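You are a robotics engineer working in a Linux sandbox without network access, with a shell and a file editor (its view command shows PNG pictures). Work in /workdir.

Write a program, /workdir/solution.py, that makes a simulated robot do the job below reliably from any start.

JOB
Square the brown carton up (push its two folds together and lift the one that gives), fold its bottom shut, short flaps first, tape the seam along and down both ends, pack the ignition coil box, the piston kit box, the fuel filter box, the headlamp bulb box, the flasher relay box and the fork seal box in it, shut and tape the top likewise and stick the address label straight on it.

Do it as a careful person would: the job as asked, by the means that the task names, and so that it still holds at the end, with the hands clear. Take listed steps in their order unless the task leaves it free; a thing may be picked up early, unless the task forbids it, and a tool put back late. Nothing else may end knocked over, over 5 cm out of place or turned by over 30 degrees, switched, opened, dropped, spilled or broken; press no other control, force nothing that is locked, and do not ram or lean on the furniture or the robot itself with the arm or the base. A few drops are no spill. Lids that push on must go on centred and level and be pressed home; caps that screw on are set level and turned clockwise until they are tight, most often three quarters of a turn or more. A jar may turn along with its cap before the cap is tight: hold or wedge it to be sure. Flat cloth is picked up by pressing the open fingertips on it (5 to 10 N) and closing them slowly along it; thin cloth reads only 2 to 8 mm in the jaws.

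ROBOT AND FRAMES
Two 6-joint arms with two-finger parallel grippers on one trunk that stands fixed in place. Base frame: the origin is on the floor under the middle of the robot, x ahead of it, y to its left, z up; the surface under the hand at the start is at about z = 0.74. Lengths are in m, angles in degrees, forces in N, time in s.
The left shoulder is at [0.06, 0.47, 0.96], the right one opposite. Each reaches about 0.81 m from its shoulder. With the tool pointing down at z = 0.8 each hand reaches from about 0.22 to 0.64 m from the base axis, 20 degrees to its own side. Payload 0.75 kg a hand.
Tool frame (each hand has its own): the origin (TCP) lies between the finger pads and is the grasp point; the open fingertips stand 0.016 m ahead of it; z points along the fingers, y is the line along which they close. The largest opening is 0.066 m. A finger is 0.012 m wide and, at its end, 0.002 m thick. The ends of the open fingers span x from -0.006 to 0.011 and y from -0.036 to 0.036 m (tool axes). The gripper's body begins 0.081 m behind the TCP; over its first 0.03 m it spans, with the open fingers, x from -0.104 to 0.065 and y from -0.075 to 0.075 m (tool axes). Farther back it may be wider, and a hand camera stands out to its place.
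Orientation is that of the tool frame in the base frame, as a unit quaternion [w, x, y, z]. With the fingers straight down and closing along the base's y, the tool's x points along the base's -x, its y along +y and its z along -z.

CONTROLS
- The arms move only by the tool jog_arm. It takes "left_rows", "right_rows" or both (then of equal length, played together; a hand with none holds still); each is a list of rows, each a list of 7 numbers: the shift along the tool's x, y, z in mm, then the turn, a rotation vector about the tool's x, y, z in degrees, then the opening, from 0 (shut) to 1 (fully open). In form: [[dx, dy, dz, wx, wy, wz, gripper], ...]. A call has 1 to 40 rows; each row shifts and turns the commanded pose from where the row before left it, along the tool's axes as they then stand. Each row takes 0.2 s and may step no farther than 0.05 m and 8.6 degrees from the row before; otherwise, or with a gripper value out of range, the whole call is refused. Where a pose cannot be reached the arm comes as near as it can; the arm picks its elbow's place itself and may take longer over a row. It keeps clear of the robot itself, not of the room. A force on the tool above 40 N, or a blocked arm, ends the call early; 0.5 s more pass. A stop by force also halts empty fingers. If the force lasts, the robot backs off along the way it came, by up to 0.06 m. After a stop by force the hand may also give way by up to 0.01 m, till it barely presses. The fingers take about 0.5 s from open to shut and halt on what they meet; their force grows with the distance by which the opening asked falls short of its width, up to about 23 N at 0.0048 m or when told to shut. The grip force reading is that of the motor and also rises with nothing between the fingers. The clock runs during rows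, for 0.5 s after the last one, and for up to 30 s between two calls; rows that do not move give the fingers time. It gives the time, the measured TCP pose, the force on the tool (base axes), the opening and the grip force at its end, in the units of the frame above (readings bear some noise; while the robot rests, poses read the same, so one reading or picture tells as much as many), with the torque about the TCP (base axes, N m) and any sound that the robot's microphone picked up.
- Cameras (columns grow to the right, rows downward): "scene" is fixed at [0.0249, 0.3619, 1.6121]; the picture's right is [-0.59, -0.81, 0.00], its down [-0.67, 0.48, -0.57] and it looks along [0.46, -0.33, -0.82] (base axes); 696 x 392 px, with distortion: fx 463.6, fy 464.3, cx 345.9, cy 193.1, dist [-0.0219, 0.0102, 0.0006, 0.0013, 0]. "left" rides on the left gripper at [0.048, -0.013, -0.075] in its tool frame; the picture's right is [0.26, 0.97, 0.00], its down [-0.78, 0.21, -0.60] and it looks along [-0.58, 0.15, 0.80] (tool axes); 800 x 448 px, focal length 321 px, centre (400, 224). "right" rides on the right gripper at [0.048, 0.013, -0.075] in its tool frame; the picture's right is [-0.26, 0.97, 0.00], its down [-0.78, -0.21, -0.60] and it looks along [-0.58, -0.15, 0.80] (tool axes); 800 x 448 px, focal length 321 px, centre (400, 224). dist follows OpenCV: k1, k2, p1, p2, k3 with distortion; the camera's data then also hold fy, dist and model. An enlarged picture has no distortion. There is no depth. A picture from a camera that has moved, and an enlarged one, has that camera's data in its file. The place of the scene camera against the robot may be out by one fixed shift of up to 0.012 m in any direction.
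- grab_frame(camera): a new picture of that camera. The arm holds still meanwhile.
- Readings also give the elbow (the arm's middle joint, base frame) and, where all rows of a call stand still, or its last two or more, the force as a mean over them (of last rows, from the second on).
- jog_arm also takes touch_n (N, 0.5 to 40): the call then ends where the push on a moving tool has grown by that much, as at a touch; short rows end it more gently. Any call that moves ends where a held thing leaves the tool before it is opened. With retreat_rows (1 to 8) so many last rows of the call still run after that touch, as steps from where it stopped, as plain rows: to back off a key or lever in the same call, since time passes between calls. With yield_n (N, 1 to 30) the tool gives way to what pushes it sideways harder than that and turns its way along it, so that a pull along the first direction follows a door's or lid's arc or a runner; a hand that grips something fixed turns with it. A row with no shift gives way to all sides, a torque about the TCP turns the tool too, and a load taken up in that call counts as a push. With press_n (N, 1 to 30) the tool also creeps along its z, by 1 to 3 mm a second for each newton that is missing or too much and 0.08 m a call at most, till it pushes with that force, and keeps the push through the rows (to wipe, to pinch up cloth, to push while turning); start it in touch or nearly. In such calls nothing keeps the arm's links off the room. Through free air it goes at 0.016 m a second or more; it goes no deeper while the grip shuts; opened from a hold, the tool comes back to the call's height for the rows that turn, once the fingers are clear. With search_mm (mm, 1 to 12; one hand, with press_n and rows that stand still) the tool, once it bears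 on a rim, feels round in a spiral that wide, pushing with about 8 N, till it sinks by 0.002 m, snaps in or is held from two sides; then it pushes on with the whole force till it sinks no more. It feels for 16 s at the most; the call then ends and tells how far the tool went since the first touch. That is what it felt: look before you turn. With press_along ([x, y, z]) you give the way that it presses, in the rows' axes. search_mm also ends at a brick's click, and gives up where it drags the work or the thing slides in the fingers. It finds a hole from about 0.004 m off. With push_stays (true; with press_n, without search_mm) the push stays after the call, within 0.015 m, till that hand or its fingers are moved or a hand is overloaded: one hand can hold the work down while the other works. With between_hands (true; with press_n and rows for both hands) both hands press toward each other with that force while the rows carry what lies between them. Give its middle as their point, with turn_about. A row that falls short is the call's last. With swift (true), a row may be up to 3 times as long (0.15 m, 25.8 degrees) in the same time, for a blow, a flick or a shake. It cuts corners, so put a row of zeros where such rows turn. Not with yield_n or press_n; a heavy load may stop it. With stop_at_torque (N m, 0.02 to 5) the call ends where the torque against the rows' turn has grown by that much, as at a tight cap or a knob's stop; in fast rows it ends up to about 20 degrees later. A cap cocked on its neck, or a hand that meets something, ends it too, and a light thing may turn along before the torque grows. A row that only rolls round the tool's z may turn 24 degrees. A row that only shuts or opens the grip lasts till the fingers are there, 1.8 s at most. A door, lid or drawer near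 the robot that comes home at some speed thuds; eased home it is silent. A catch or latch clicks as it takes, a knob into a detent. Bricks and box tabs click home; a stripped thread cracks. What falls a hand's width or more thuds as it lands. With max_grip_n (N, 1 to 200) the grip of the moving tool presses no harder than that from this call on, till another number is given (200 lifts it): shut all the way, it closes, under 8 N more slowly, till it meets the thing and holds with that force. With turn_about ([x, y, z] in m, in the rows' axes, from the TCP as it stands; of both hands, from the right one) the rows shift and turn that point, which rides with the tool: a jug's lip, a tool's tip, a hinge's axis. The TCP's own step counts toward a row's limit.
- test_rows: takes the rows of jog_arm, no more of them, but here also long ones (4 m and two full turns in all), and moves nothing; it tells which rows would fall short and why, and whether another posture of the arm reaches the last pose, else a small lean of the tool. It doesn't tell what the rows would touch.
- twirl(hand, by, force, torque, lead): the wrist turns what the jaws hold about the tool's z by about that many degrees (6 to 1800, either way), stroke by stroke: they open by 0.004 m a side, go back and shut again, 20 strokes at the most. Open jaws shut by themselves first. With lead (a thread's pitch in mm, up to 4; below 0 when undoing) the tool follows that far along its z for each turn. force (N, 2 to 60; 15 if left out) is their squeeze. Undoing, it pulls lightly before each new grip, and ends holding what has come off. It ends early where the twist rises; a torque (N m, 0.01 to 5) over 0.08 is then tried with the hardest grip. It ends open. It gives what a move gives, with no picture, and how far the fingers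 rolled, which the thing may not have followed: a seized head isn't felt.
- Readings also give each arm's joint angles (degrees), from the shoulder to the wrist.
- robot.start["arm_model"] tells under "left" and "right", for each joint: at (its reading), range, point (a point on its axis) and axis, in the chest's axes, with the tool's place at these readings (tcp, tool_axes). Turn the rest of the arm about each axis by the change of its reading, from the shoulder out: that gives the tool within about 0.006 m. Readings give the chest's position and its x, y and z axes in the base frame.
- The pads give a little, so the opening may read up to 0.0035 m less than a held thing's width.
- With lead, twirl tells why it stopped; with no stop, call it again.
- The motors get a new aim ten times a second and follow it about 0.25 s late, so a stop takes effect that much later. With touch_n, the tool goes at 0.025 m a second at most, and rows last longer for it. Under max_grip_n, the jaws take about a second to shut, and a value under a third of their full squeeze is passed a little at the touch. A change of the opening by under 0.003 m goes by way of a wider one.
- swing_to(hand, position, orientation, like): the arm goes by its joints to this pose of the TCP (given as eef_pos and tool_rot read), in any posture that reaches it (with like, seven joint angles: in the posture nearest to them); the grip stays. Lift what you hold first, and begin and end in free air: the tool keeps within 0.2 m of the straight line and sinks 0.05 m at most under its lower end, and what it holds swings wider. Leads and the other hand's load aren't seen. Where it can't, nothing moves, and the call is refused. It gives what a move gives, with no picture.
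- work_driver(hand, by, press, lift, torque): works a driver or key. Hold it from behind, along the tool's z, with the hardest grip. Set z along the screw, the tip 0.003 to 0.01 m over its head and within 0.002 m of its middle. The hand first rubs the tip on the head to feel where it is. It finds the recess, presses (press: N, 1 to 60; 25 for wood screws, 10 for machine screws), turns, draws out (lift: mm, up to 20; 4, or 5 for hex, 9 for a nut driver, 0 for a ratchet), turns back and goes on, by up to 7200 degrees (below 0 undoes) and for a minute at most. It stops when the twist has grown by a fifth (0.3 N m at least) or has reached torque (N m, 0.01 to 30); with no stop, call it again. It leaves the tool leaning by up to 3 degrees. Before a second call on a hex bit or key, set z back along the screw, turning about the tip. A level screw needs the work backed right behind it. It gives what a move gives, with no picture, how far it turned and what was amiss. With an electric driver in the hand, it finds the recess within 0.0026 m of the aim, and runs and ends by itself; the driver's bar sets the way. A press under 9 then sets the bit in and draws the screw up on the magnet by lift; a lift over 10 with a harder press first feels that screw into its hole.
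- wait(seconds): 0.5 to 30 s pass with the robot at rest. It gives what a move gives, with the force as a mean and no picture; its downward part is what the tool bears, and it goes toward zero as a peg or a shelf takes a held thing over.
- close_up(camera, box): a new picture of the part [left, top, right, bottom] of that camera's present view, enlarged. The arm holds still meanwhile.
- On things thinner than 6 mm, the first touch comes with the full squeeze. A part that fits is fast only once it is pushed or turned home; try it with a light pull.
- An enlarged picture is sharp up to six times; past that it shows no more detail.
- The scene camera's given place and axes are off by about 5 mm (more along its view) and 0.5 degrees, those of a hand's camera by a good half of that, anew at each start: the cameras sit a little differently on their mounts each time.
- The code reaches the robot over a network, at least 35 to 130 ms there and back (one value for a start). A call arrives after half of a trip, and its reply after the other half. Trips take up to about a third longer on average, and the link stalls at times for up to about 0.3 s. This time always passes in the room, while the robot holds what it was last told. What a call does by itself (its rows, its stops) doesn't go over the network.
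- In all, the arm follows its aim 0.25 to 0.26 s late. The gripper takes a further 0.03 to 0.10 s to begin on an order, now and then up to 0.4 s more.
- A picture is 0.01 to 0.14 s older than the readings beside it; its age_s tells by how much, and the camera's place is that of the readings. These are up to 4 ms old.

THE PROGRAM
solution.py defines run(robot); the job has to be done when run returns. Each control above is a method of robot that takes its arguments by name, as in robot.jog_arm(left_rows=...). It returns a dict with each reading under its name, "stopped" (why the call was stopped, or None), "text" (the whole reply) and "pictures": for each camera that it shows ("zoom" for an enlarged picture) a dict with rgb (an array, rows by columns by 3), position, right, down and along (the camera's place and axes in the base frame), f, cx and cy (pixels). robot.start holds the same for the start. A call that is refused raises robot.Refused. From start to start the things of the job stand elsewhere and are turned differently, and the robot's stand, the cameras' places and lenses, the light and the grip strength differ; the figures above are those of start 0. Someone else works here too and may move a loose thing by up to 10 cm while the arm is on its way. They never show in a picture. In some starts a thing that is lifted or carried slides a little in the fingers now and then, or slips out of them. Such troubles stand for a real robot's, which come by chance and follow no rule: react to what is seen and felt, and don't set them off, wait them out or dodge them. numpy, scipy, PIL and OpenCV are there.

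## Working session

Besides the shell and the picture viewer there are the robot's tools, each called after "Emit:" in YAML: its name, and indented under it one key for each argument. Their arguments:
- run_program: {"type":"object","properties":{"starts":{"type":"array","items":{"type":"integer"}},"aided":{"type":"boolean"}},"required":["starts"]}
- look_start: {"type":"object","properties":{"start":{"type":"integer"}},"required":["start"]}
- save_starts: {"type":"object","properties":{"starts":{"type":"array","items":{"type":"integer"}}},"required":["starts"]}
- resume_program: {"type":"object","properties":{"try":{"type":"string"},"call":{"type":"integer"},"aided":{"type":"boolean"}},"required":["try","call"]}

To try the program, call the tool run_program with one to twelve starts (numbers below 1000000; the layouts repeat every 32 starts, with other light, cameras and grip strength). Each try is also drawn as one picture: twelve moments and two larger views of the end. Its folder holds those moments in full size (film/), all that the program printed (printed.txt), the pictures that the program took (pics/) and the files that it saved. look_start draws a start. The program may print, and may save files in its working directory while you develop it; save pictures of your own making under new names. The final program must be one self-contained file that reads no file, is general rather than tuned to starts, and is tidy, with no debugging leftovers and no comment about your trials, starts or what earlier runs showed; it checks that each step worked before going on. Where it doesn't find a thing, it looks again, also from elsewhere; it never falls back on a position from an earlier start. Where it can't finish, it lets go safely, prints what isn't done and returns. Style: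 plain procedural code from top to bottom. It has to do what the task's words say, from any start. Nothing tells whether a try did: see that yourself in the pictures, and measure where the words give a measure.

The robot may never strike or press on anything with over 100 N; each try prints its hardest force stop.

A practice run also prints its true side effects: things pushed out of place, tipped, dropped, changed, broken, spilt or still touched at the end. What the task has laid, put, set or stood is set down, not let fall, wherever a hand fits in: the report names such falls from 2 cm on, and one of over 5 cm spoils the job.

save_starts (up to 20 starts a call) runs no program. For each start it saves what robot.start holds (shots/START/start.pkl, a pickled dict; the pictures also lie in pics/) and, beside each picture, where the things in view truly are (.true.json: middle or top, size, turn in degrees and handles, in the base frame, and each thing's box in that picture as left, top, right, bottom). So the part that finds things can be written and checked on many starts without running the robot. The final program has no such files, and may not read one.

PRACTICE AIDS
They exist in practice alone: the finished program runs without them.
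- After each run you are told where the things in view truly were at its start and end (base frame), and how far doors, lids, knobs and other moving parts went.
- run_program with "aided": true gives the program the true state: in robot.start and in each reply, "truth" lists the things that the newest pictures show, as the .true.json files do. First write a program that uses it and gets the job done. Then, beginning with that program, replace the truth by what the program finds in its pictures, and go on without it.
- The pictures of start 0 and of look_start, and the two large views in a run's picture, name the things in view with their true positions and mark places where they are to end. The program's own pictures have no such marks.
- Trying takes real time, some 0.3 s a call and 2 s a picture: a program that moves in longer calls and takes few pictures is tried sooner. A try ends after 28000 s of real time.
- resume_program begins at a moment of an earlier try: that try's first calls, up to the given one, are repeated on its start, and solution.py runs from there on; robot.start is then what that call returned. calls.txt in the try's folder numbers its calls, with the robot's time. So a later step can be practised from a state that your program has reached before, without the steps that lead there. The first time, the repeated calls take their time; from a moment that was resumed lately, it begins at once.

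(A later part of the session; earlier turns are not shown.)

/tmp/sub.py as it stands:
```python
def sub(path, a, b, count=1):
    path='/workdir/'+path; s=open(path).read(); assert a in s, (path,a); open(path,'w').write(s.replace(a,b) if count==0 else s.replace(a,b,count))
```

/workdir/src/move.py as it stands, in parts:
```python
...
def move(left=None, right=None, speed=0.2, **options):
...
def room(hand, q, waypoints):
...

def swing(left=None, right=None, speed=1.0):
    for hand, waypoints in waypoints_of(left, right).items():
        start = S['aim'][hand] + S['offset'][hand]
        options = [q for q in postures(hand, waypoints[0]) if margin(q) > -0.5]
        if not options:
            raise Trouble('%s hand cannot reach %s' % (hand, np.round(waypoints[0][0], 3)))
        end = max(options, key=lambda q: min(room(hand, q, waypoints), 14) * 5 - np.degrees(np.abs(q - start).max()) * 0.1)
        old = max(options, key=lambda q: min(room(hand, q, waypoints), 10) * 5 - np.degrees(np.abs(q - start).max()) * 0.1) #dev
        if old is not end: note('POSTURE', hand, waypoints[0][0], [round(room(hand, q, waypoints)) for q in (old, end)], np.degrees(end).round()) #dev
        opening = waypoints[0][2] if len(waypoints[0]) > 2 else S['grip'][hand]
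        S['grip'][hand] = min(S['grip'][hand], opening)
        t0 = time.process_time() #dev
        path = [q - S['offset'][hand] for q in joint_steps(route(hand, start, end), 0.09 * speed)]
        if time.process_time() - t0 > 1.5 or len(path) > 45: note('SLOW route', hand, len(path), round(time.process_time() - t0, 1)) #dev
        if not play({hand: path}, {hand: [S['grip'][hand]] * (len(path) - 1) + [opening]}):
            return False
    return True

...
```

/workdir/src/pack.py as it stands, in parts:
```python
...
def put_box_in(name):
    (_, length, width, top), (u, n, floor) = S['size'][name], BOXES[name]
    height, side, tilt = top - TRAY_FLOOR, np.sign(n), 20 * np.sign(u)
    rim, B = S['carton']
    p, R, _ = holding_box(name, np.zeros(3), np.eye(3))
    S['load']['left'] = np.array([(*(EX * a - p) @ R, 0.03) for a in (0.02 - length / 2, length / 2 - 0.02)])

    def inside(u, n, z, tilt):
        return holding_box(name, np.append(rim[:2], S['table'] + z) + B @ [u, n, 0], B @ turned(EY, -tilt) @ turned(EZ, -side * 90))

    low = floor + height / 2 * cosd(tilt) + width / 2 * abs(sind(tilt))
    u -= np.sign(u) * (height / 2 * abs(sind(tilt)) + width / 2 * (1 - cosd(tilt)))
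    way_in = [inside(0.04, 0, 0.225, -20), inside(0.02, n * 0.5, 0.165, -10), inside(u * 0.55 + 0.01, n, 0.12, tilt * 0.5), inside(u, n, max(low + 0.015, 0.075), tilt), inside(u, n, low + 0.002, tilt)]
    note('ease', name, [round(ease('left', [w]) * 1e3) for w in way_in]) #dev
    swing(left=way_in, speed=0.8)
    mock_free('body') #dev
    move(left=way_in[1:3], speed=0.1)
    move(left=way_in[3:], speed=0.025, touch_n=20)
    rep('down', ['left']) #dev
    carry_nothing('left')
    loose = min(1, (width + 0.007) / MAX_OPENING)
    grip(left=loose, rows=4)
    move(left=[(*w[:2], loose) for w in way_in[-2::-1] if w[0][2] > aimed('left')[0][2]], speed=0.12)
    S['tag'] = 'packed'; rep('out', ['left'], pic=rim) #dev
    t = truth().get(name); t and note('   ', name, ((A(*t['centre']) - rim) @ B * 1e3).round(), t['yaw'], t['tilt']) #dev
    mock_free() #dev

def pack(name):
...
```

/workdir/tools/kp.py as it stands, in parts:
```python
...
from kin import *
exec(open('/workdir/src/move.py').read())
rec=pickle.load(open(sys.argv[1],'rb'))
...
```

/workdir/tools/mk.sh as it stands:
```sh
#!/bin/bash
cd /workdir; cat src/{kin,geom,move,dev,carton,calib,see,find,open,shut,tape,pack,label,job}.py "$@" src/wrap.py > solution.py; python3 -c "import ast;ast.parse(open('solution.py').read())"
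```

```bash
cd /workdir; cat src/calib.py src/see.py src/dev.py
```

```text
def take_picture(hand):
    take_reply(S['robot'].wait(seconds=0.5))
    reply = S['robot'].grab_frame(camera=hand)
    return dump(view_from(hand, reply['pictures'][hand], S['q'][hand])) #dev
    return view_from(hand, reply['pictures'][hand], S['q'][hand])

def view_from(hand, picture, q):
    return dict(hand=hand, q=q.copy(), opening=S['reply'][hand + '_grip_width'], other=arm_spheres(HANDS[hand == 'left']),
                rgb=picture['rgb'], f=picture['f'], centre=np.array([picture['cx'], picture['cy']]))

def camera_place(view):
    p, R = fk(view['hand'], view['q'] + S['offset'][view['hand']])
    shift, turn = S['mount'][view['hand']]
    return p + R @ shift, R @ turn

def finger_mask(views):
    """Where a hand camera sees past its own open fingers."""
    dark = (np.percentile([v['rgb'].max(axis=2) for v in views], 80, axis=0) < 110).astype(np.uint8)
    return 1 - cv2.dilate(cv2.morphologyEx(dark, cv2.MORPH_OPEN, np.ones((5, 5))), np.ones((13, 13)))

def find_tracks(views):
    """Spots that three or more pictures show: picture number, spot number and direction for each sighting."""
    sift, matcher, rays, marks = cv2.SIFT_create(1500, contrastThreshold=0.02), cv2.BFMatcher(), [], []
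    for v in views:
        keys, described = sift.detectAndCompute(cv2.cvtColor(v['rgb'], cv2.COLOR_RGB2GRAY), S['clear'][v['hand']])
        rays.append(np.column_stack([(np.array([k.pt for k in keys]) + 0.25 - v['centre']) / v['f'], np.ones(len(keys))]))
        marks.append(np.sqrt(described / described.sum(axis=1, keepdims=True)))
    first, places, links = np.cumsum([0] + [len(r) for r in rays]), [camera_place(v) for v in views], []
    for i in range(len(views)):
        for j in range(i):
            pairs = np.array([(m.queryIdx, m.trainIdx) for m, n in matcher.knnMatch(marks[i], marks[j], k=2) if m.distance < 0.78 * n.distance], int).reshape(-1, 2)
            across = np.cross(rays[i][pairs[:, 0]] @ places[i][1].T, rays[j][pairs[:, 1]] @ places[j][1].T)
            pairs = pairs[np.abs(across @ (places[i][0] - places[j][0])) < 0.06 * np.linalg.norm(across, axis=1)]
            if len(pairs) >= 15:
                agree = cv2.findEssentialMat(rays[i][pairs[:, 0], :2], rays[j][pairs[:, 1], :2], np.eye(3), cv2.RANSAC, 0.999, 1.2 / views[i]['f'])[1]
                if agree is not None and agree.sum() >= 14:
                    links += list(pairs[agree[:, 0] > 0] + [first[i], first[j]])
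    spot = connected_components(coo_matrix((np.ones(len(links)), np.transpose(links)), shape=(first[-1],) * 2), directed=False)[1]
    picture = np.repeat(np.arange(len(views)), np.diff(first))
    sightings, pictures = np.bincount(spot), np.bincount(np.unique([spot, picture], axis=1)[0])
    good = ((sightings >= 3) & (sightings == pictures))[spot]
    return picture[good], np.unique(spot[good], return_inverse=True)[1], np.vstack(rays)[good]

def add_up(index, values):
    total = np.zeros((index.max() + 1, *values.shape[1:]))
    np.add.at(total, index, values)
    return total

def adjust(views, picture, spot, rays):
    """Finds the joints' offsets and the cameras' mounts that bring all sightings of each spot together."""
    count, f = len(views), views[0]['f']
    spread = np.concatenate([np.tile([0.015, 0.012, 0.012, 0.04, 0.025, 0.05] + [0.003] * 3 + [0.005] * 3, 2), np.tile([0.001] * 3 + [0.003] * 3, count)])
    x, nominal, points = np.zeros(len(spread)), dict(S['mount']), None
    for k in range(30):
        for n, h in enumerate(HANDS):
            S['offset'][h], shift, turn = np.split(x[12 * n:12 * n + 12].copy(), [6, 9])
            S['mount'][h] = (nominal[h][0] + shift, rotvec(turn) @ nominal[h][1])
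        centres, axes, rates = np.zeros((count, 3)), np.zeros((count, 3, 3)), np.zeros((count, 6, len(x)))
        for i, v in enumerate(views):
            (c, C), (_, R, joints, joint_axes) = camera_place(v), chain(v['hand'], v['q'] + S['offset'][v['hand']])
            own, arm = 24 + 6 * i, 12 * HANDS.index(v['hand'])
            centres[i], axes[i] = c + x[own:own + 3], rotvec(x[own + 3:own + 6]) @ C
            rates[i, :, arm:arm + 12] = np.hstack([np.vstack([np.cross(joint_axes, c - joints).T, joint_axes.T]), np.kron(np.eye(2), R)])
            rates[i, :, own:own + 6] = np.eye(6)
        if points is None:
            along = np.einsum('nij,nj->ni', axes[picture], rays / np.linalg.norm(rays, axis=1, keepdims=True))
            off_ray = np.eye(3) - along[:, :, None] * along[:, None]
            points = np.linalg.solve(add_up(spot, off_ray) + np.diag([1e-6, 1e-6, 0.05]), add_up(spot, off_ray @ centres[picture, :, None]) + [[0], [0], [0.05 * 0.77]])[..., 0]
        toward = points[spot] - centres[picture]
        seen = np.einsum('nji,nj->ni', axes[picture], toward)
        depth = np.maximum(seen[:, 2:], 0.05)
        miss = (seen[:, :2] / depth - rays[:, :2]) * f
        error = np.linalg.norm(miss, axis=1)
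        weight = 2 * (1 + (error / max(0.8, 20 * 0.75 ** k)) ** 2) ** (-0.5 if k < 12 else -1) * (seen[:, 2] > 0.08)
        by_point = (np.eye(2, 3) - seen[:, :2, None] / depth[:, None] * EZ) @ axes[picture].transpose(0, 2, 1) * (f * weight / depth[:, 0])[:, None, None]
        by_x = np.concatenate([-by_point, np.cross(by_point, toward[:, None])], axis=2) @ rates[picture]
        miss = (miss * weight[:, None])[..., None]
        inverse = np.linalg.inv(add_up(spot, by_point.transpose(0, 2, 1) @ by_point) + np.eye(3) * 100)
        mixed, pull = add_up(spot, by_point.transpose(0, 2, 1) @ by_x), add_up(spot, by_point.transpose(0, 2, 1) @ miss)
        flat = lambda a: a.reshape(-1, a.shape[-1])
        normal = flat(by_x).T @ flat(by_x) - flat(mixed).T @ flat(inverse @ mixed) + np.diag(spread ** -2)
        step = np.linalg.solve(normal, (flat(mixed).T @ flat(inverse @ pull) - flat(by_x).T @ flat(miss))[:, 0] - x / spread ** 2)
        x += step
        points -= (inverse @ (pull + mixed @ step[:, None]))[..., 0]
    S['ba'] = dict(points=points, good=np.bincount(spot, error < 1) >= 3, count=np.bincount(picture, error < 1, count), x=x, cov=np.linalg.inv(normal), error=error) #dev
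    return np.bincount(picture, error < 1, count)

def looking(hand, eye, target, roll):
    """The hand's pose in which its camera, at the eye, has the target a little above the open fingers."""
    shift, turn = S['mount'][hand]
    R = tool(target - eye, -EY) @ turned(EZ, roll) @ turned(EX, -14) @ turn.T
    return eye - R @ shift, R, 1

def look_at(hand, target, eye, rolls=range(0, 360, 20)):
    """A picture of the target from the eye's place, or from as near to it as the arm gets."""
    other, here, dice = arm_spheres(HANDS[hand == 'left']), S['aim'][hand] + S['offset'][hand], np.random.default_rng(0)
    for spread in np.linspace(0, 0.15, 31):
        near = eye + dice.normal(0, spread, 3)
        goals = [looking(hand, near, target, roll) for roll in rolls]
        options = [(np.abs(q - here).max(), goal) for goal in goals for q in postures(hand, goal)
                   if margin(q) > 6 and abs(q[4]) > 0.25 and gaps(hand, q, other, 1).min() > 0.015]
        if options:
            swing(**{hand: min(options, key=lambda option: option[0])[1]})
            return take_picture(hand)
    raise Trouble('the %s camera gets no view' % hand)

SURVEY = [(0.30, 0.30, 1.10, 0.50, 0.33, -30), (0.49, 0.38, 1.00, 0.65, -0.05, -60), (0.21, -0.02, 1.17, 0.50, -0.15, 150), (0.21, -0.03, 1.15, 0.50, 0.00, 150),
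          (0.49, 0.40, 1.10, 0.45, -0.15, -150), (0.44, 0.40, 0.96, 0.60, -0.10, -105), (0.28, 0.02, 1.05, 0.55, 0.10, -60), (0.32, 0.02, 1.00, 0.60, 0.10, -60),
          (0.30, 0.05, 1.13, 0.65, 0.25, -45), (0.30, 0.17, 0.95, 0.50, 0.10, -75), (0.43, 0.39, 0.96, 0.60, 0.00, -75), (0.49, 0.34, 1.00, 0.60, -0.10, 75)]

def park(*hands):
    for hand in hands:
        swing(**{hand: (np.array([0.27, 0.36 * np.sign(SHOULDER[hand][1]), 1.02]), tool(-EZ + EX * 0.2, -EX), 1)})

def calibrate():
    """Pictures from many postures tell how far the arms and their cameras are from where they are read."""
    views = []
    park('right')
    for hand, side in zip(HANDS, (1, -1)):
        for x, y, z, far, across, roll in SURVEY:
            views.append(look_at(hand, np.array([far, across * side, 0.76]), np.array([x, y * side, z]), [roll * side]))
        S['clear'][hand], S['gain'][hand] = finger_mask(views[-len(SURVEY):]), colour_gain(views[-len(SURVEY):])
        park(hand)
    matched = adjust(views, *find_tracks(views))
    note('calibrated', matched.astype(int).tolist(), [np.degrees(S['offset'][h]).round(1).tolist() for h in HANDS], (S['ba']['x'][24:].reshape(-1, 6).std(0) * 1e3).round(1)) #dev
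    if min((matched.reshape(2, -1) >= 15).sum(axis=1)) < len(SURVEY) / 2:
        raise Trouble('the cameras show too little to calibrate the arms')
    return [prepare(v) for v in views]

TABLE_COLOUR = np.array([90, 120, 100])

def colour_gain(views):
    """What takes a camera's brightness and colour cast away, judged by the green of the table."""
    pixels = np.vstack([v['rgb'][::6, ::6] for v in views])
    hue, saturation, value = cv2.split(cv2.cvtColor(pixels.astype(np.float32) / 255, cv2.COLOR_RGB2HSV))
    return TABLE_COLOUR / np.median(pixels[(np.abs(hue - 140) < 45) & (saturation > 0.12) & (value > 0.2)], axis=0)

def project(view, points):
    eye, axes = view['place']
    seen = (points - eye) @ axes
    depth = np.maximum(seen[..., 2:], 0.01)
    return seen[..., :2] / depth * view['f'] + view['centre'] - 0.5, depth[..., 0]

def prepare(view):
    """Adds the camera's place, the colours and what the robot itself leaves free to a view."""
    view['place'] = camera_place(view)
    rgb = cv2.GaussianBlur((view['rgb'] * S['gain'][view['hand']] / 255).astype(np.float32), (0, 0), 0.7)
    view['hsv'] = cv2.split(cv2.cvtColor(rgb, cv2.COLOR_RGB2HSV))
    view['free'] = np.ones(rgb.shape[:2], np.uint8)
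    if view['opening'] > 0.06:
        view['free'] &= S['clear'][view['hand']]
        for pixel, depth, radius in zip(*project(view, view['other'][0]), view['other'][1]):
            if depth > radius * 1.5:
                cv2.circle(view['free'], pixel.astype(int).tolist(), int(view['f'] * radius / depth * 1.2), 0, -1)
    return view

def tinted(view, hue, width, least, most=1.0):
    h, s, v = view['hsv']
    return (np.abs((h - hue + 180) % 360 - 180) < width) & (s > least) & (s <= most) & (v > 0.1)

def evidence(view, kind):
    """Per pixel: 1 where it has the colour of the kind of thing, -1 where it is surely something else, 0 where that cannot be told."""
    _, s, v = view['hsv']
    table, white, dark = tinted(view, 145, 40, 0.12), (s < 0.25) & (v > 0.55), v < 0.2
    if kind == 'card':
        yes, unknown = tinted(view, 33, 22, 0.22), dark
    elif kind == 'tray':
        yes, unknown = ~table & ~tinted(view, 33, 15, 0.25, 0.6) & ~white, tinted(view, 130, 20, 0.36)
    elif kind == 'tape':
        yes, unknown = tinted(view, 30, 14, 0.6), v < 0.3
    elif kind == 'white':
        yes, unknown = white & ~table, False
    elif kind == 'black':
        yes, unknown = (s < 0.3) & ~table & (v < 0.31), white
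    elif kind == 'green':
        yes, unknown = tinted(view, 130, 20, 0.33), white | tinted(view, 130, 12, 0.2)
    else:
        yes, unknown = tinted(view, {'red': 2, 'yellow': 44, 'blue': 218, 'purple': 278}[kind], 16, 0.55 if kind == 'yellow' else 0.28), white
    return np.where(yes, 1, np.where(unknown, 0, -1)).astype(np.float32) * view['free']

def sampled(view, image, points):
    pixels, depth = project(view, points)
    return cv2.remap(image, np.where(depth[..., None] > 0.03, pixels, -9).astype(np.float32), None, cv2.INTER_LINEAR)

def seen_from_above(views, kind, grid):
    """On a level grid: the edges' directions (two layers), the evidence of the colour, and pale print."""
    total, weights = 0, 0.3
    for v in views:
        eye = v['place'][0]
        weight = cv2.erode(sampled(v, v['free'], grid), np.ones((5, 5))) * ((eye[2] - grid[..., 2]) / np.linalg.norm(grid - eye, axis=-1) ** 3) ** 2
        rgb = np.log(sampled(v, v['rgb'], grid) * S['gain'][v['hand']] + 25).astype(np.float32)
        gx, gy = cv2.Sobel(rgb, cv2.CV_32F, 1, 0), cv2.Sobel(rgb, cv2.CV_32F, 0, 1)
        xx, yy, xy = (cv2.GaussianBlur((a * b).sum(axis=2), (0, 0), 0.8) for a, b in ((gx, gx), (gy, gy), (gx, gy)))
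        pale = np.clip(cv2.morphologyEx(rgb.min(axis=2), cv2.MORPH_TOPHAT, np.ones((7, 7))) / 0.4, 0, 1)
        layers = np.dstack([(xx - yy) / (xx + yy + 0.5), 2 * xy / (xx + yy + 0.5), sampled(v, evidence(v, kind), grid), pale])
        total, weights = total + weight[..., None] * layers, weights + weight
    return (total / weights[..., None]).astype(np.float32)

def find_top(views, name, around, within, lift=0.0):
    """How well (up to about 2) and where (x, y, turn) the thing's oblong top shows, within a distance round a point."""
    kind, length, width, height = S['size'][name]
    cell = max(0.0012, (within + length) / 180)
    half, a, b = int((within + length / 2) / cell) + 3, round(length / cell / 2), round(width / cell / 2)
    way = np.arange(-half, half + 1) * cell
    layers = seen_from_above(views, kind, np.stack(np.broadcast_arrays(around[0] + way, around[1] + way[:, None], S['table'] + lift + height), axis=-1))
    near, found = (np.hypot(way, way[:, None]) < within).astype(np.uint8), []
    for yaw in range(0, 180, 2):
        turn = cv2.getRotationMatrix2D((half, half), yaw, 1)
        straight, slanted, colour, pale = cv2.split(cv2.warpAffine(layers, turn, near.shape))
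        across = straight * float(cosd(2 * yaw)) + slanted * float(sind(2 * yaw))
        ends, sides = cv2.blur(across, (1, 2 * b - 3)), cv2.blur(-across, (2 * a - 3, 1))
        rims = np.stack([np.roll(ends, k, 1) for k in (a, -a)] + [np.roll(sides, k, 0) for k in (b, -b)])
        match = rims.mean(axis=0) + 0.5 * rims.min(axis=0) + 0.7 * cv2.blur(colour, (2 * a - 1, 2 * b - 1))
        if name in BOXES:
            match += 1.5 * np.minimum(cv2.blur(pale, (17, 5)) - cv2.blur(pale, (2 * a - 7, 2 * b - 7)), 0.35)
        _, value, _, at = cv2.minMaxLoc(match, near)
        found.append((value, *(around[:2] + (cv2.invertAffineTransform(turn) @ [*at, 1] - half) * cell), yaw))
    return max(found)[0], np.array(max(found)[1:])

def drawn(view, faces):
    mask = np.zeros(view['free'].shape, np.uint8)
    for corners in np.round(project(view, faces)[0] * 16).astype(np.int32):
        cv2.fillConvexPoly(mask, corners, 1, shift=4)
    return mask

def cover(maps, faces):
    masks = [drawn(view, faces) for view, _ in maps]
    return sum(cv2.mean(colour, mask)[0] * cv2.countNonZero(mask) for (_, colour), mask in zip(maps, masks))

def fit(views, kind, shape, start, steps, spread=np.inf):
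    """Moves the shape's faces till they cover the thing's colour in all views; gives the numbers and how well it agrees (0 to 1)."""
    maps = [(v, evidence(v, kind)) for v in views]

    def score(x):
        return cover(maps, shape(x)) - 100 * (((x - start) / spread) ** 2).sum()

    x = np.array(start, float)
    best = score(x)
    for size in (1, 0.5, 0.25, 0.12, 0.06):
        for _ in range(15):
            before = x
            for step in [*np.diag(steps) * size, None]:
                for trial in (2 * x - before,) if step is None else (x + step, x - step):
                    value = score(trial)
                    if value > best:
                        x, best = trial, value
                        break
            if x is before:
                break
    return x, agreement([(colour, drawn(view, shape(x))) for view, colour in maps])

def agreement(pairs):
    """The lesser of the shares of pixels that are right inside the drawn shapes and right in a band round them."""
    bands = [(colour, mask, cv2.dilate(mask, np.ones((21, 21))) - cv2.dilate(mask, np.ones((5, 5)))) for colour, mask in pairs]
    inside, outside = (np.concatenate([band[0][band[k] > 0] for band in bands] + [np.repeat([-sign], 100)]) * sign for k, sign in ((1, 1), (2, -1)))
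    return min((inside > 0).sum() / (inside != 0).sum(), (outside > 0).sum() / (outside != 0).sum())

def block(low, high):
    corners = np.array([[(low, high)[k >> axis & 1][axis] for axis in range(3)] for k in range(8)], float)
    return corners[[[4, 5, 7, 6], [0, 1, 5, 4], [1, 3, 7, 5], [3, 2, 6, 7], [2, 0, 4, 6], [0, 1, 3, 2]]]

def disc(middle, radius):
    angles = np.arange(8)[:, None] * 22.5 + [0, 22.5, 180, 202.5]
    return middle + np.stack([cosd(angles), sind(angles), 0 * angles], axis=-1) * radius

def band(line, width):
    return np.array([[(*a, -width / 2), (*a, width / 2), (*b, width / 2), (*b, -width / 2)] for a, b in zip(line, line[1:])])

def ring(middle, radius):
    return [middle + radius * np.array([cosd(angle), sind(angle)]) for angle in np.arange(17) * 22.5]

def tube(shear, flaps, depth):
    """The carton's walls and upper flaps (near, right, far, left) about the middle of its rim."""
    corners = [EX * a * (HL + BOARD) + turned(EZ, -shear) @ EY * b * (HW + BOARD) for a, b in ((1, -1), (1, 1), (-1, 1), (-1, -1))]
    faces = []
    for a, b, angle, length in zip(corners, corners[1:] + corners[:1], flaps, (FLAP - 0.004, FLAP) * 2):
        along = (EZ * cosd(angle) + np.cross(EZ, unit(b - a)) * sind(angle)) * length
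        faces += [[a, b, b - EZ * depth, a - EZ * depth], [a, b, b + along, a + along]]
    return np.array(faces)

def placed(faces, x):
    """The faces of a thing on the table at x[0], x[1], turned by x[2]."""
    return faces @ turned(EZ, x[2]).T + [x[0], x[1], S['table']]

np.set_printoptions(precision=3, suppress=True, linewidth=200)
def A(*v): return np.array(v, float)
def note(*a):
    with open('log.txt', 'a') as f: print('%.0f' % S['reply']['t'], *a, file=f)
class Counting:
    def __init__(s, robot, n=0): s.r, s.n, s.start, s.Refused, s.truth = robot, n, robot.start, robot.Refused, robot.start.get('truth', [])
    def __getattr__(s, name):
        f = getattr(s.r, name)
        def call(**k):
            s.n += 1; r = f(**k); s.truth = r.get('truth', s.truth)
            for line in r.get('text', '').split('\n'):
                if re.search('sound|heard|microph', line): note('SOUND', line[:150])
            for h in HANDS:
                if h + '_force' in r and np.linalg.norm(r[h + '_force']) > 24 and name == 'jog_arm' and h + '_rows' in k: note('READS', h, r[h + '_force'], 'stretch %.3f' % np.linalg.norm(chain(h, read_joints(h, r))[2][3] - SHOULDER[h]))
            return r
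        return call
MOCK = lambda: type(S['robot'].r).__name__ == 'Mock'
def truth():
    T = {t['name'].replace('brown carton ', ''): t for t in S['robot'].truth}
    S.setdefault('seen', {}).update(T)
    return T
def snap(cam='scene', at=None, half=0.2, tag=''):
    robot = S['robot']
    if at is None:
        pic = robot.grab_frame(camera=cam)['pictures'][cam]
    else:
        pic = S.get('scenepic') if cam == 'scene' and 'scenepic' in S else robot.grab_frame(camera=cam)['pictures'][cam]
        if cam == 'scene': S['scenepic'] = pic
        d = np.array(at) - pic['position']; z = d @ pic['along']
        u, v = pic['cx'] + pic['f'] * (d @ pic['right']) / z, pic['cy'] + pic['f'] * (d @ pic['down']) / z
        w = abs(half * pic['f'] / z); H, W = pic['rgb'].shape[:2]; u, v = np.clip(u, 0, W), np.clip(v, 0, H)
        pic = robot.close_up(camera=cam, box=[int(max(0, u - w * 1.5)), int(max(0, v - w * 0.85)), int(min(W, u + w * 1.5)), int(min(H, v + w * 0.85))])['pictures']['zoom']
    S['nsnap'] = S.get('nsnap', 0) + 1
    cv2.imwrite('s%03d_%s.jpg' % (S['nsnap'], tag.replace(' ', '_')), pic['rgb'][:, :, ::-1])
    return pic
def checkpoint(name):
    pickle.dump(dict({k: v for k, v in S.items() if k not in ('robot', 'views', 'ba', 'drop')}, calls=S['robot'].n), open('ck_%s.pkl' % name, 'wb')); note('CHECKPOINT', name, 'call', S['robot'].n)
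def restore(robot, path):
    S.update(pickle.load(open(path, 'rb'))); S['robot'] = Counting(robot, S['calls']); S['nsnap'] = 0; S['sounds'] = ''
    if MOCK():
        for h in HANDS: robot.T[h] = fk(h, S['cmd'][h]); robot.q[h] = S['cmd'][h]
    else: take_reply(robot.start)
KNOWN = {0: ([0.4228, 0.3604], [0.79, -0.74, 0.79, -1.81, -1.32, -2.49], [-1.49, -0.45, 0.18, 4.81, -1.11, -3.25]),
         1: ([0.4031, 0.308], [-0.87, 0, 0, 1.39, -0.86, -5], [0.15, -0.13, 0.18, -1.67, 0.46, -0.65]),
         3: ([0.464, 0.3803], [0, 0, 0, 0.06, -0.22, 0.68], [-1.09, -0.14, -0.25, 2.64, 0, 0.52]),
         5: ([0.4366, 0.3826], [0.47, -0.73, 0.25, -1.63, -0.5, 2.86], [-0.16, -0.29, -0.38, 0.04, 1.12, -1.37])}
def begin_known(robot, k=None, left=1.0, right=1.0):
    begin(Counting(robot)); S['grip'].update(left=left, right=right)
    S['k'] = k = k if k is not None else min(KNOWN, key=lambda k: np.linalg.norm(A(*KNOWN[k][0]) - robot.start['left_eef_pos'][:2]))
    S['offset'] = {'left': np.radians(KNOWN[k][1]), 'right': np.radians(KNOWN[k][2])}
    for h in HANDS: resync(h)
def show(*names):
    for n in names:
        for k, t in truth().items():
            if n in k: note('  ', k, {a: b for a, b in t.items() if a not in ('name', 'box', 'size')})
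def flaps_now():
    return {''.join(w[0] for w in n.split()[:2]): t['now'] for n, t in truth().items() if 'now' in t and ('flap' in n or 'wall' in n)}
def rep(tag, hands=HANDS, pic=False):
    if pic is not False: snap(tag=tag) if pic is True else snap(at=pic, half=0.2, tag=tag)
    r = S['reply']; c = truth().get('brown carton'); I = lambda v: str(np.round(v).astype(int).tolist()).replace(',', '')
    note(tag, ' '.join('%s e%s F%s w%.0f' % (h[0], I((pose(h)[0] - aimed(h)[0]) * 1e3), I(felt(h)), r[h + '_grip_width'] * 1e3) for h in hands),
         c and (c['centre'], c['yaw'], c['tilt']), ' '.join('%s%d' % kv for kv in flaps_now().items() if abs(kv[1]) > 1 and kv[0] not in ('lw', 'bw')))
def mock_free(*names):
    if MOCK(): S['robot'].r.obst = {i: b for i, b in S['panels'].items() if i not in names}
def dbg(hand, waypoints):
    import sys
    q0 = ik(hand, *waypoints[0][:2], np.zeros(6))
    for q in (q0, q0 * [1, 1, 1, 1, -1, 1] + [0, 0, 0, np.pi, 0, np.pi]):
        q = (q + np.pi) % (2 * np.pi) - np.pi; out = [np.degrees(q).round().astype(int).tolist()]
        for a, b in zip(waypoints, waypoints[1:]):
            for t in np.linspace(0.1, 1, 10):
                q = None if q is None else ik(hand, *between(a[:2], b[:2], t), q)
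            out.append(None if q is None else np.degrees(q).round().astype(int).tolist())
        print('test line', hand, str(out).replace(', ', ' '), file=sys.stderr)

def record(cam, tag, **extra):
    if MOCK(): return
    pic = snap(cam, tag=tag)
    with open('rec.pkl', 'ab') as f:
        pickle.dump(dict(tag=tag, cam=cam, pic=dict(pic, rgb=cv2.imencode('.png', pic['rgb'])[1]), q=dict(S['q']), offset=S['offset'], truth=S['robot'].truth, carton=S.get('carton'), gun=S.get('gun'), grip=dict(S['grip']), **extra), f)

def dump(view):
    if not MOCK():
        with open('views.pkl', 'ab') as f:
            pickle.dump(dict(view, rgb=cv2.imencode('.png', view['rgb'])[1], tag=S.get('tag', ''), t=S['reply']['t'], n=S['robot'].n, truth=S['robot'].truth, carton=S.get('carton'), gun=S.get('gun')), f)
        truth()
    return view

def judge(name, place=None):
    place = S['where'][name] if place is None else place
    key, off, turn = {'flat carton': ('brown carton', 0.075, 0), 'tray': ('order tray', 0, 90), 'tape gun': ('red tape gun', 0.007, 0), 'label': ('address label', 0, 90)}.get(name, (name, 0, 0))
    t = S.get('seen', {}).get(key)
    if not t: return place.round(3)
    c = t['handles'][0] if name == 'tape gun' else t['centre']; period = 360 if name == 'flat carton' else 180
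    return '(%.0f,%.0f,%.1f)' % ((place[0] - c[0] - off * cosd(t['yaw'])) * 1e3, (place[1] - c[1] - off * sind(t['yaw'])) * 1e3, (place[2] - t['yaw'] - turn + period / 2) % period - period / 2)
def true_shear():
    th = [180 - t['now'] if 'back' in n else t['now'] for n, t in truth().items() if 'wall' in n and 'now' in t]
    return th[0] if th else 90
def judge_tube(x):
    c = S.get('seen', {}).get('brown carton')
    return c and 'off (%.0f,%.0f,%.1f) shear %.0f' % ((x[0] - c['centre'][0]) * 1e3, (x[1] - c['centre'][1]) * 1e3, x[2] - c['yaw'], 90 - true_shear())
def judge_carton(x):
    c, th, up = S.get('seen', {}).get('brown carton'), true_shear(), 1 if S['carton'][0][2] < 0.88 else -1
    if not c: return ''
    u = A(cosd(c['yaw']), sind(c['yaw']), 0); o = A(*c['centre']) + np.cross(u, EZ * up) * (HW * sind(th) + BOARD / 2) + u * HW * cosd(th)
    return 'off (%.0f,%.0f,%.1f) shear %.0f' % ((x[0] - o[0]) * 1e3, (x[1] - o[1]) * 1e3, (x[2] - c['yaw'] + 90) % 180 - 90, 90 - th) + ' ' + ' '.join('%s%d' % kv for kv in flaps_now().items() if abs(kv[1]) > 1 and 'w' not in kv[0])
def where_raised(e):
    import traceback; return [(f.name, f.lineno) for f in traceback.extract_tb(e.__traceback__)][1:]
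def start_up():
    global adjust, find_tracks
    truth()
    for h in HANDS: resync(h)
    S['tag'] = 'survey'
    if MOCK():
        find_tracks = lambda v: (); adjust = lambda v: np.full(24, 50); S['ba'] = dict(x=np.zeros(60)); calibrate(); T = S['seen']
        P = lambda n, off=0, turn=0: A(T[n]['centre'][0] + off * cosd(T[n]['yaw']), T[n]['centre'][1] + off * sind(T[n]['yaw']), T[n]['yaw'] + turn) if n in T else A(0.46, 0.3, 0)
        S['where'] = dict({n: P(n) for n in BOXES}, **{'flat carton': P('brown carton', 0.075), 'tray': P('order tray', 0, 90), 'tape gun': P('red tape gun', -0.087), 'label': P('address label', 0, 90) if 'address label' in T else A(0.46, -0.48, 0)})
    else: take_stock(calibrate())
def gun_in_hand(look=True):
    if look and not MOCK():
        snap(); 'red tape gun' in truth() or snap('right')
    g = truth().get('red tape gun')
    if MOCK() or g is None and 'gun' not in S: hh, d = A(-0.024, 0, -0.022), A(0.068, -0.018, 0.065)
    elif g is None: S['inhand'] = 'unseen'; return S['gun']
    else:
        h = A(*g['handles'][0]); p, R = pose('right'); d = R.T @ (A(*g['centre']) - h); hh = R.T @ (h - p)
    f0 = ry(np.radians(0.5)) @ unit(d * [1, 0, 1]); w0 = -EY; a = np.arcsin((d @ w0) / np.linalg.norm(d)) - np.arctan2(0.018, 0.0935)
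    f = f0 * np.cos(a) + w0 * np.sin(a); w = w0 * np.cos(a) - f0 * np.sin(a)
    S['inhand'] = 'hh%s incl %.0f pry %.0f' % ((hh * 1e3).round().astype(int), np.degrees(np.arctan2(f0[0], f0[2])), np.degrees(a))
    return hh + f * 0.235 - w * 0.033, np.column_stack([f, w, np.cross(f, w)])
def which_start(robot):
    for k in range(20):
        if np.allclose(pickle.load(open('/workdir/shots/%d/start.pkl' % k, 'rb'))['left_eef_pos'], robot.start['left_eef_pos'], atol=0.0006): return k
def arm_drops(drops):
    """drops: [(thing, nth hold, nth send while held, fraction)]: the jaws open there, as if the thing slipped out."""
    global send
    whole, holds, state = send, {}, dict(name=None, n=0)
    def send(rows, **o):
        for h in rows:
            name = S['held'][h]
            if name != state.get(h):
                state[h], state['n'] = name, 0
                holds[name] = holds.get(name, 0) + 1
            state['n'] += bool(name)
            for thing, hold, nth, fraction in drops:
                if name == thing and holds[name] == hold and state['n'] == nth:
                    k = max(1, int(len(rows[h]) * fraction)); note('DROP', name, k, len(rows[h]))
                    whole({h: rows[h][:k] + [[0.0] * 6 + [0.9]] * 3 + [[0.0] * 7] * 3 * (name != 'tape gun')}); S['grip'][h] = 0.9 * (name == 'tape gun'); aim_here(h); resync(h); state[h] = None
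                    raise Slipped('dropped on purpose')
        for h in HANDS:
            if not S['held'][h]: state[h] = None
        return whole(rows, **o)
```

```bash
cd /workdir; cat > /tmp/p.py <<'E'
exec(open('tools/sub.py').read())
sub('src/move.py', """        end = max(options, key=lambda q: min(room(hand, q, waypoints), 14) * 5 - np.degrees(np.abs(q - start).max()) * 0.1)
""", """        end = max(options, key=lambda q: min(room(hand, q, waypoints), spare) * 5 - np.degrees(np.abs(q - start).max()) * 0.1)
""")
sub('src/move.py', "def swing(left=None, right=None, speed=1.0):\n", 'def swing(left=None, right=None, speed=1.0, spare=10):\n    """Takes a hand round all obstacles to its first waypoint, in a posture that has some degrees to spare for the others."""\n')
sub('src/pack.py', "swing(left=way_in, speed=0.8)", "swing(left=way_in, speed=0.8, spare=14)")
E
python3 /tmp/p.py; tools/mk.sh; for s in 3; do tools/m.sh $s | grep -v 'q5\|test line\|body.: 0\|fold_\|hold_again\|put_box_in '; grep POSTURE /tmp/mock/log.txt | tail -3| cut -c1-200; done
```

```text
WARN call 372 {'left jump': -2} | tape_seam move(left=[shifted(across, EZ * 0.02), shifted(aside, EZ * 0.02), shif
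mock ok, t=1153
117 POSTURE right [ 0.511 -0.273  0.944] [13, 37] [ 0. 33. 13. 93. 80. 18.]
813 POSTURE left [0.563 0.338 0.929] [10, 48] [ -11.   20.    2.  -15.   44. -127.]
863 POSTURE left [0.376 0.261 0.908] [13, 51] [ -29.   -1.   37.  -18.   32. -120.]
```

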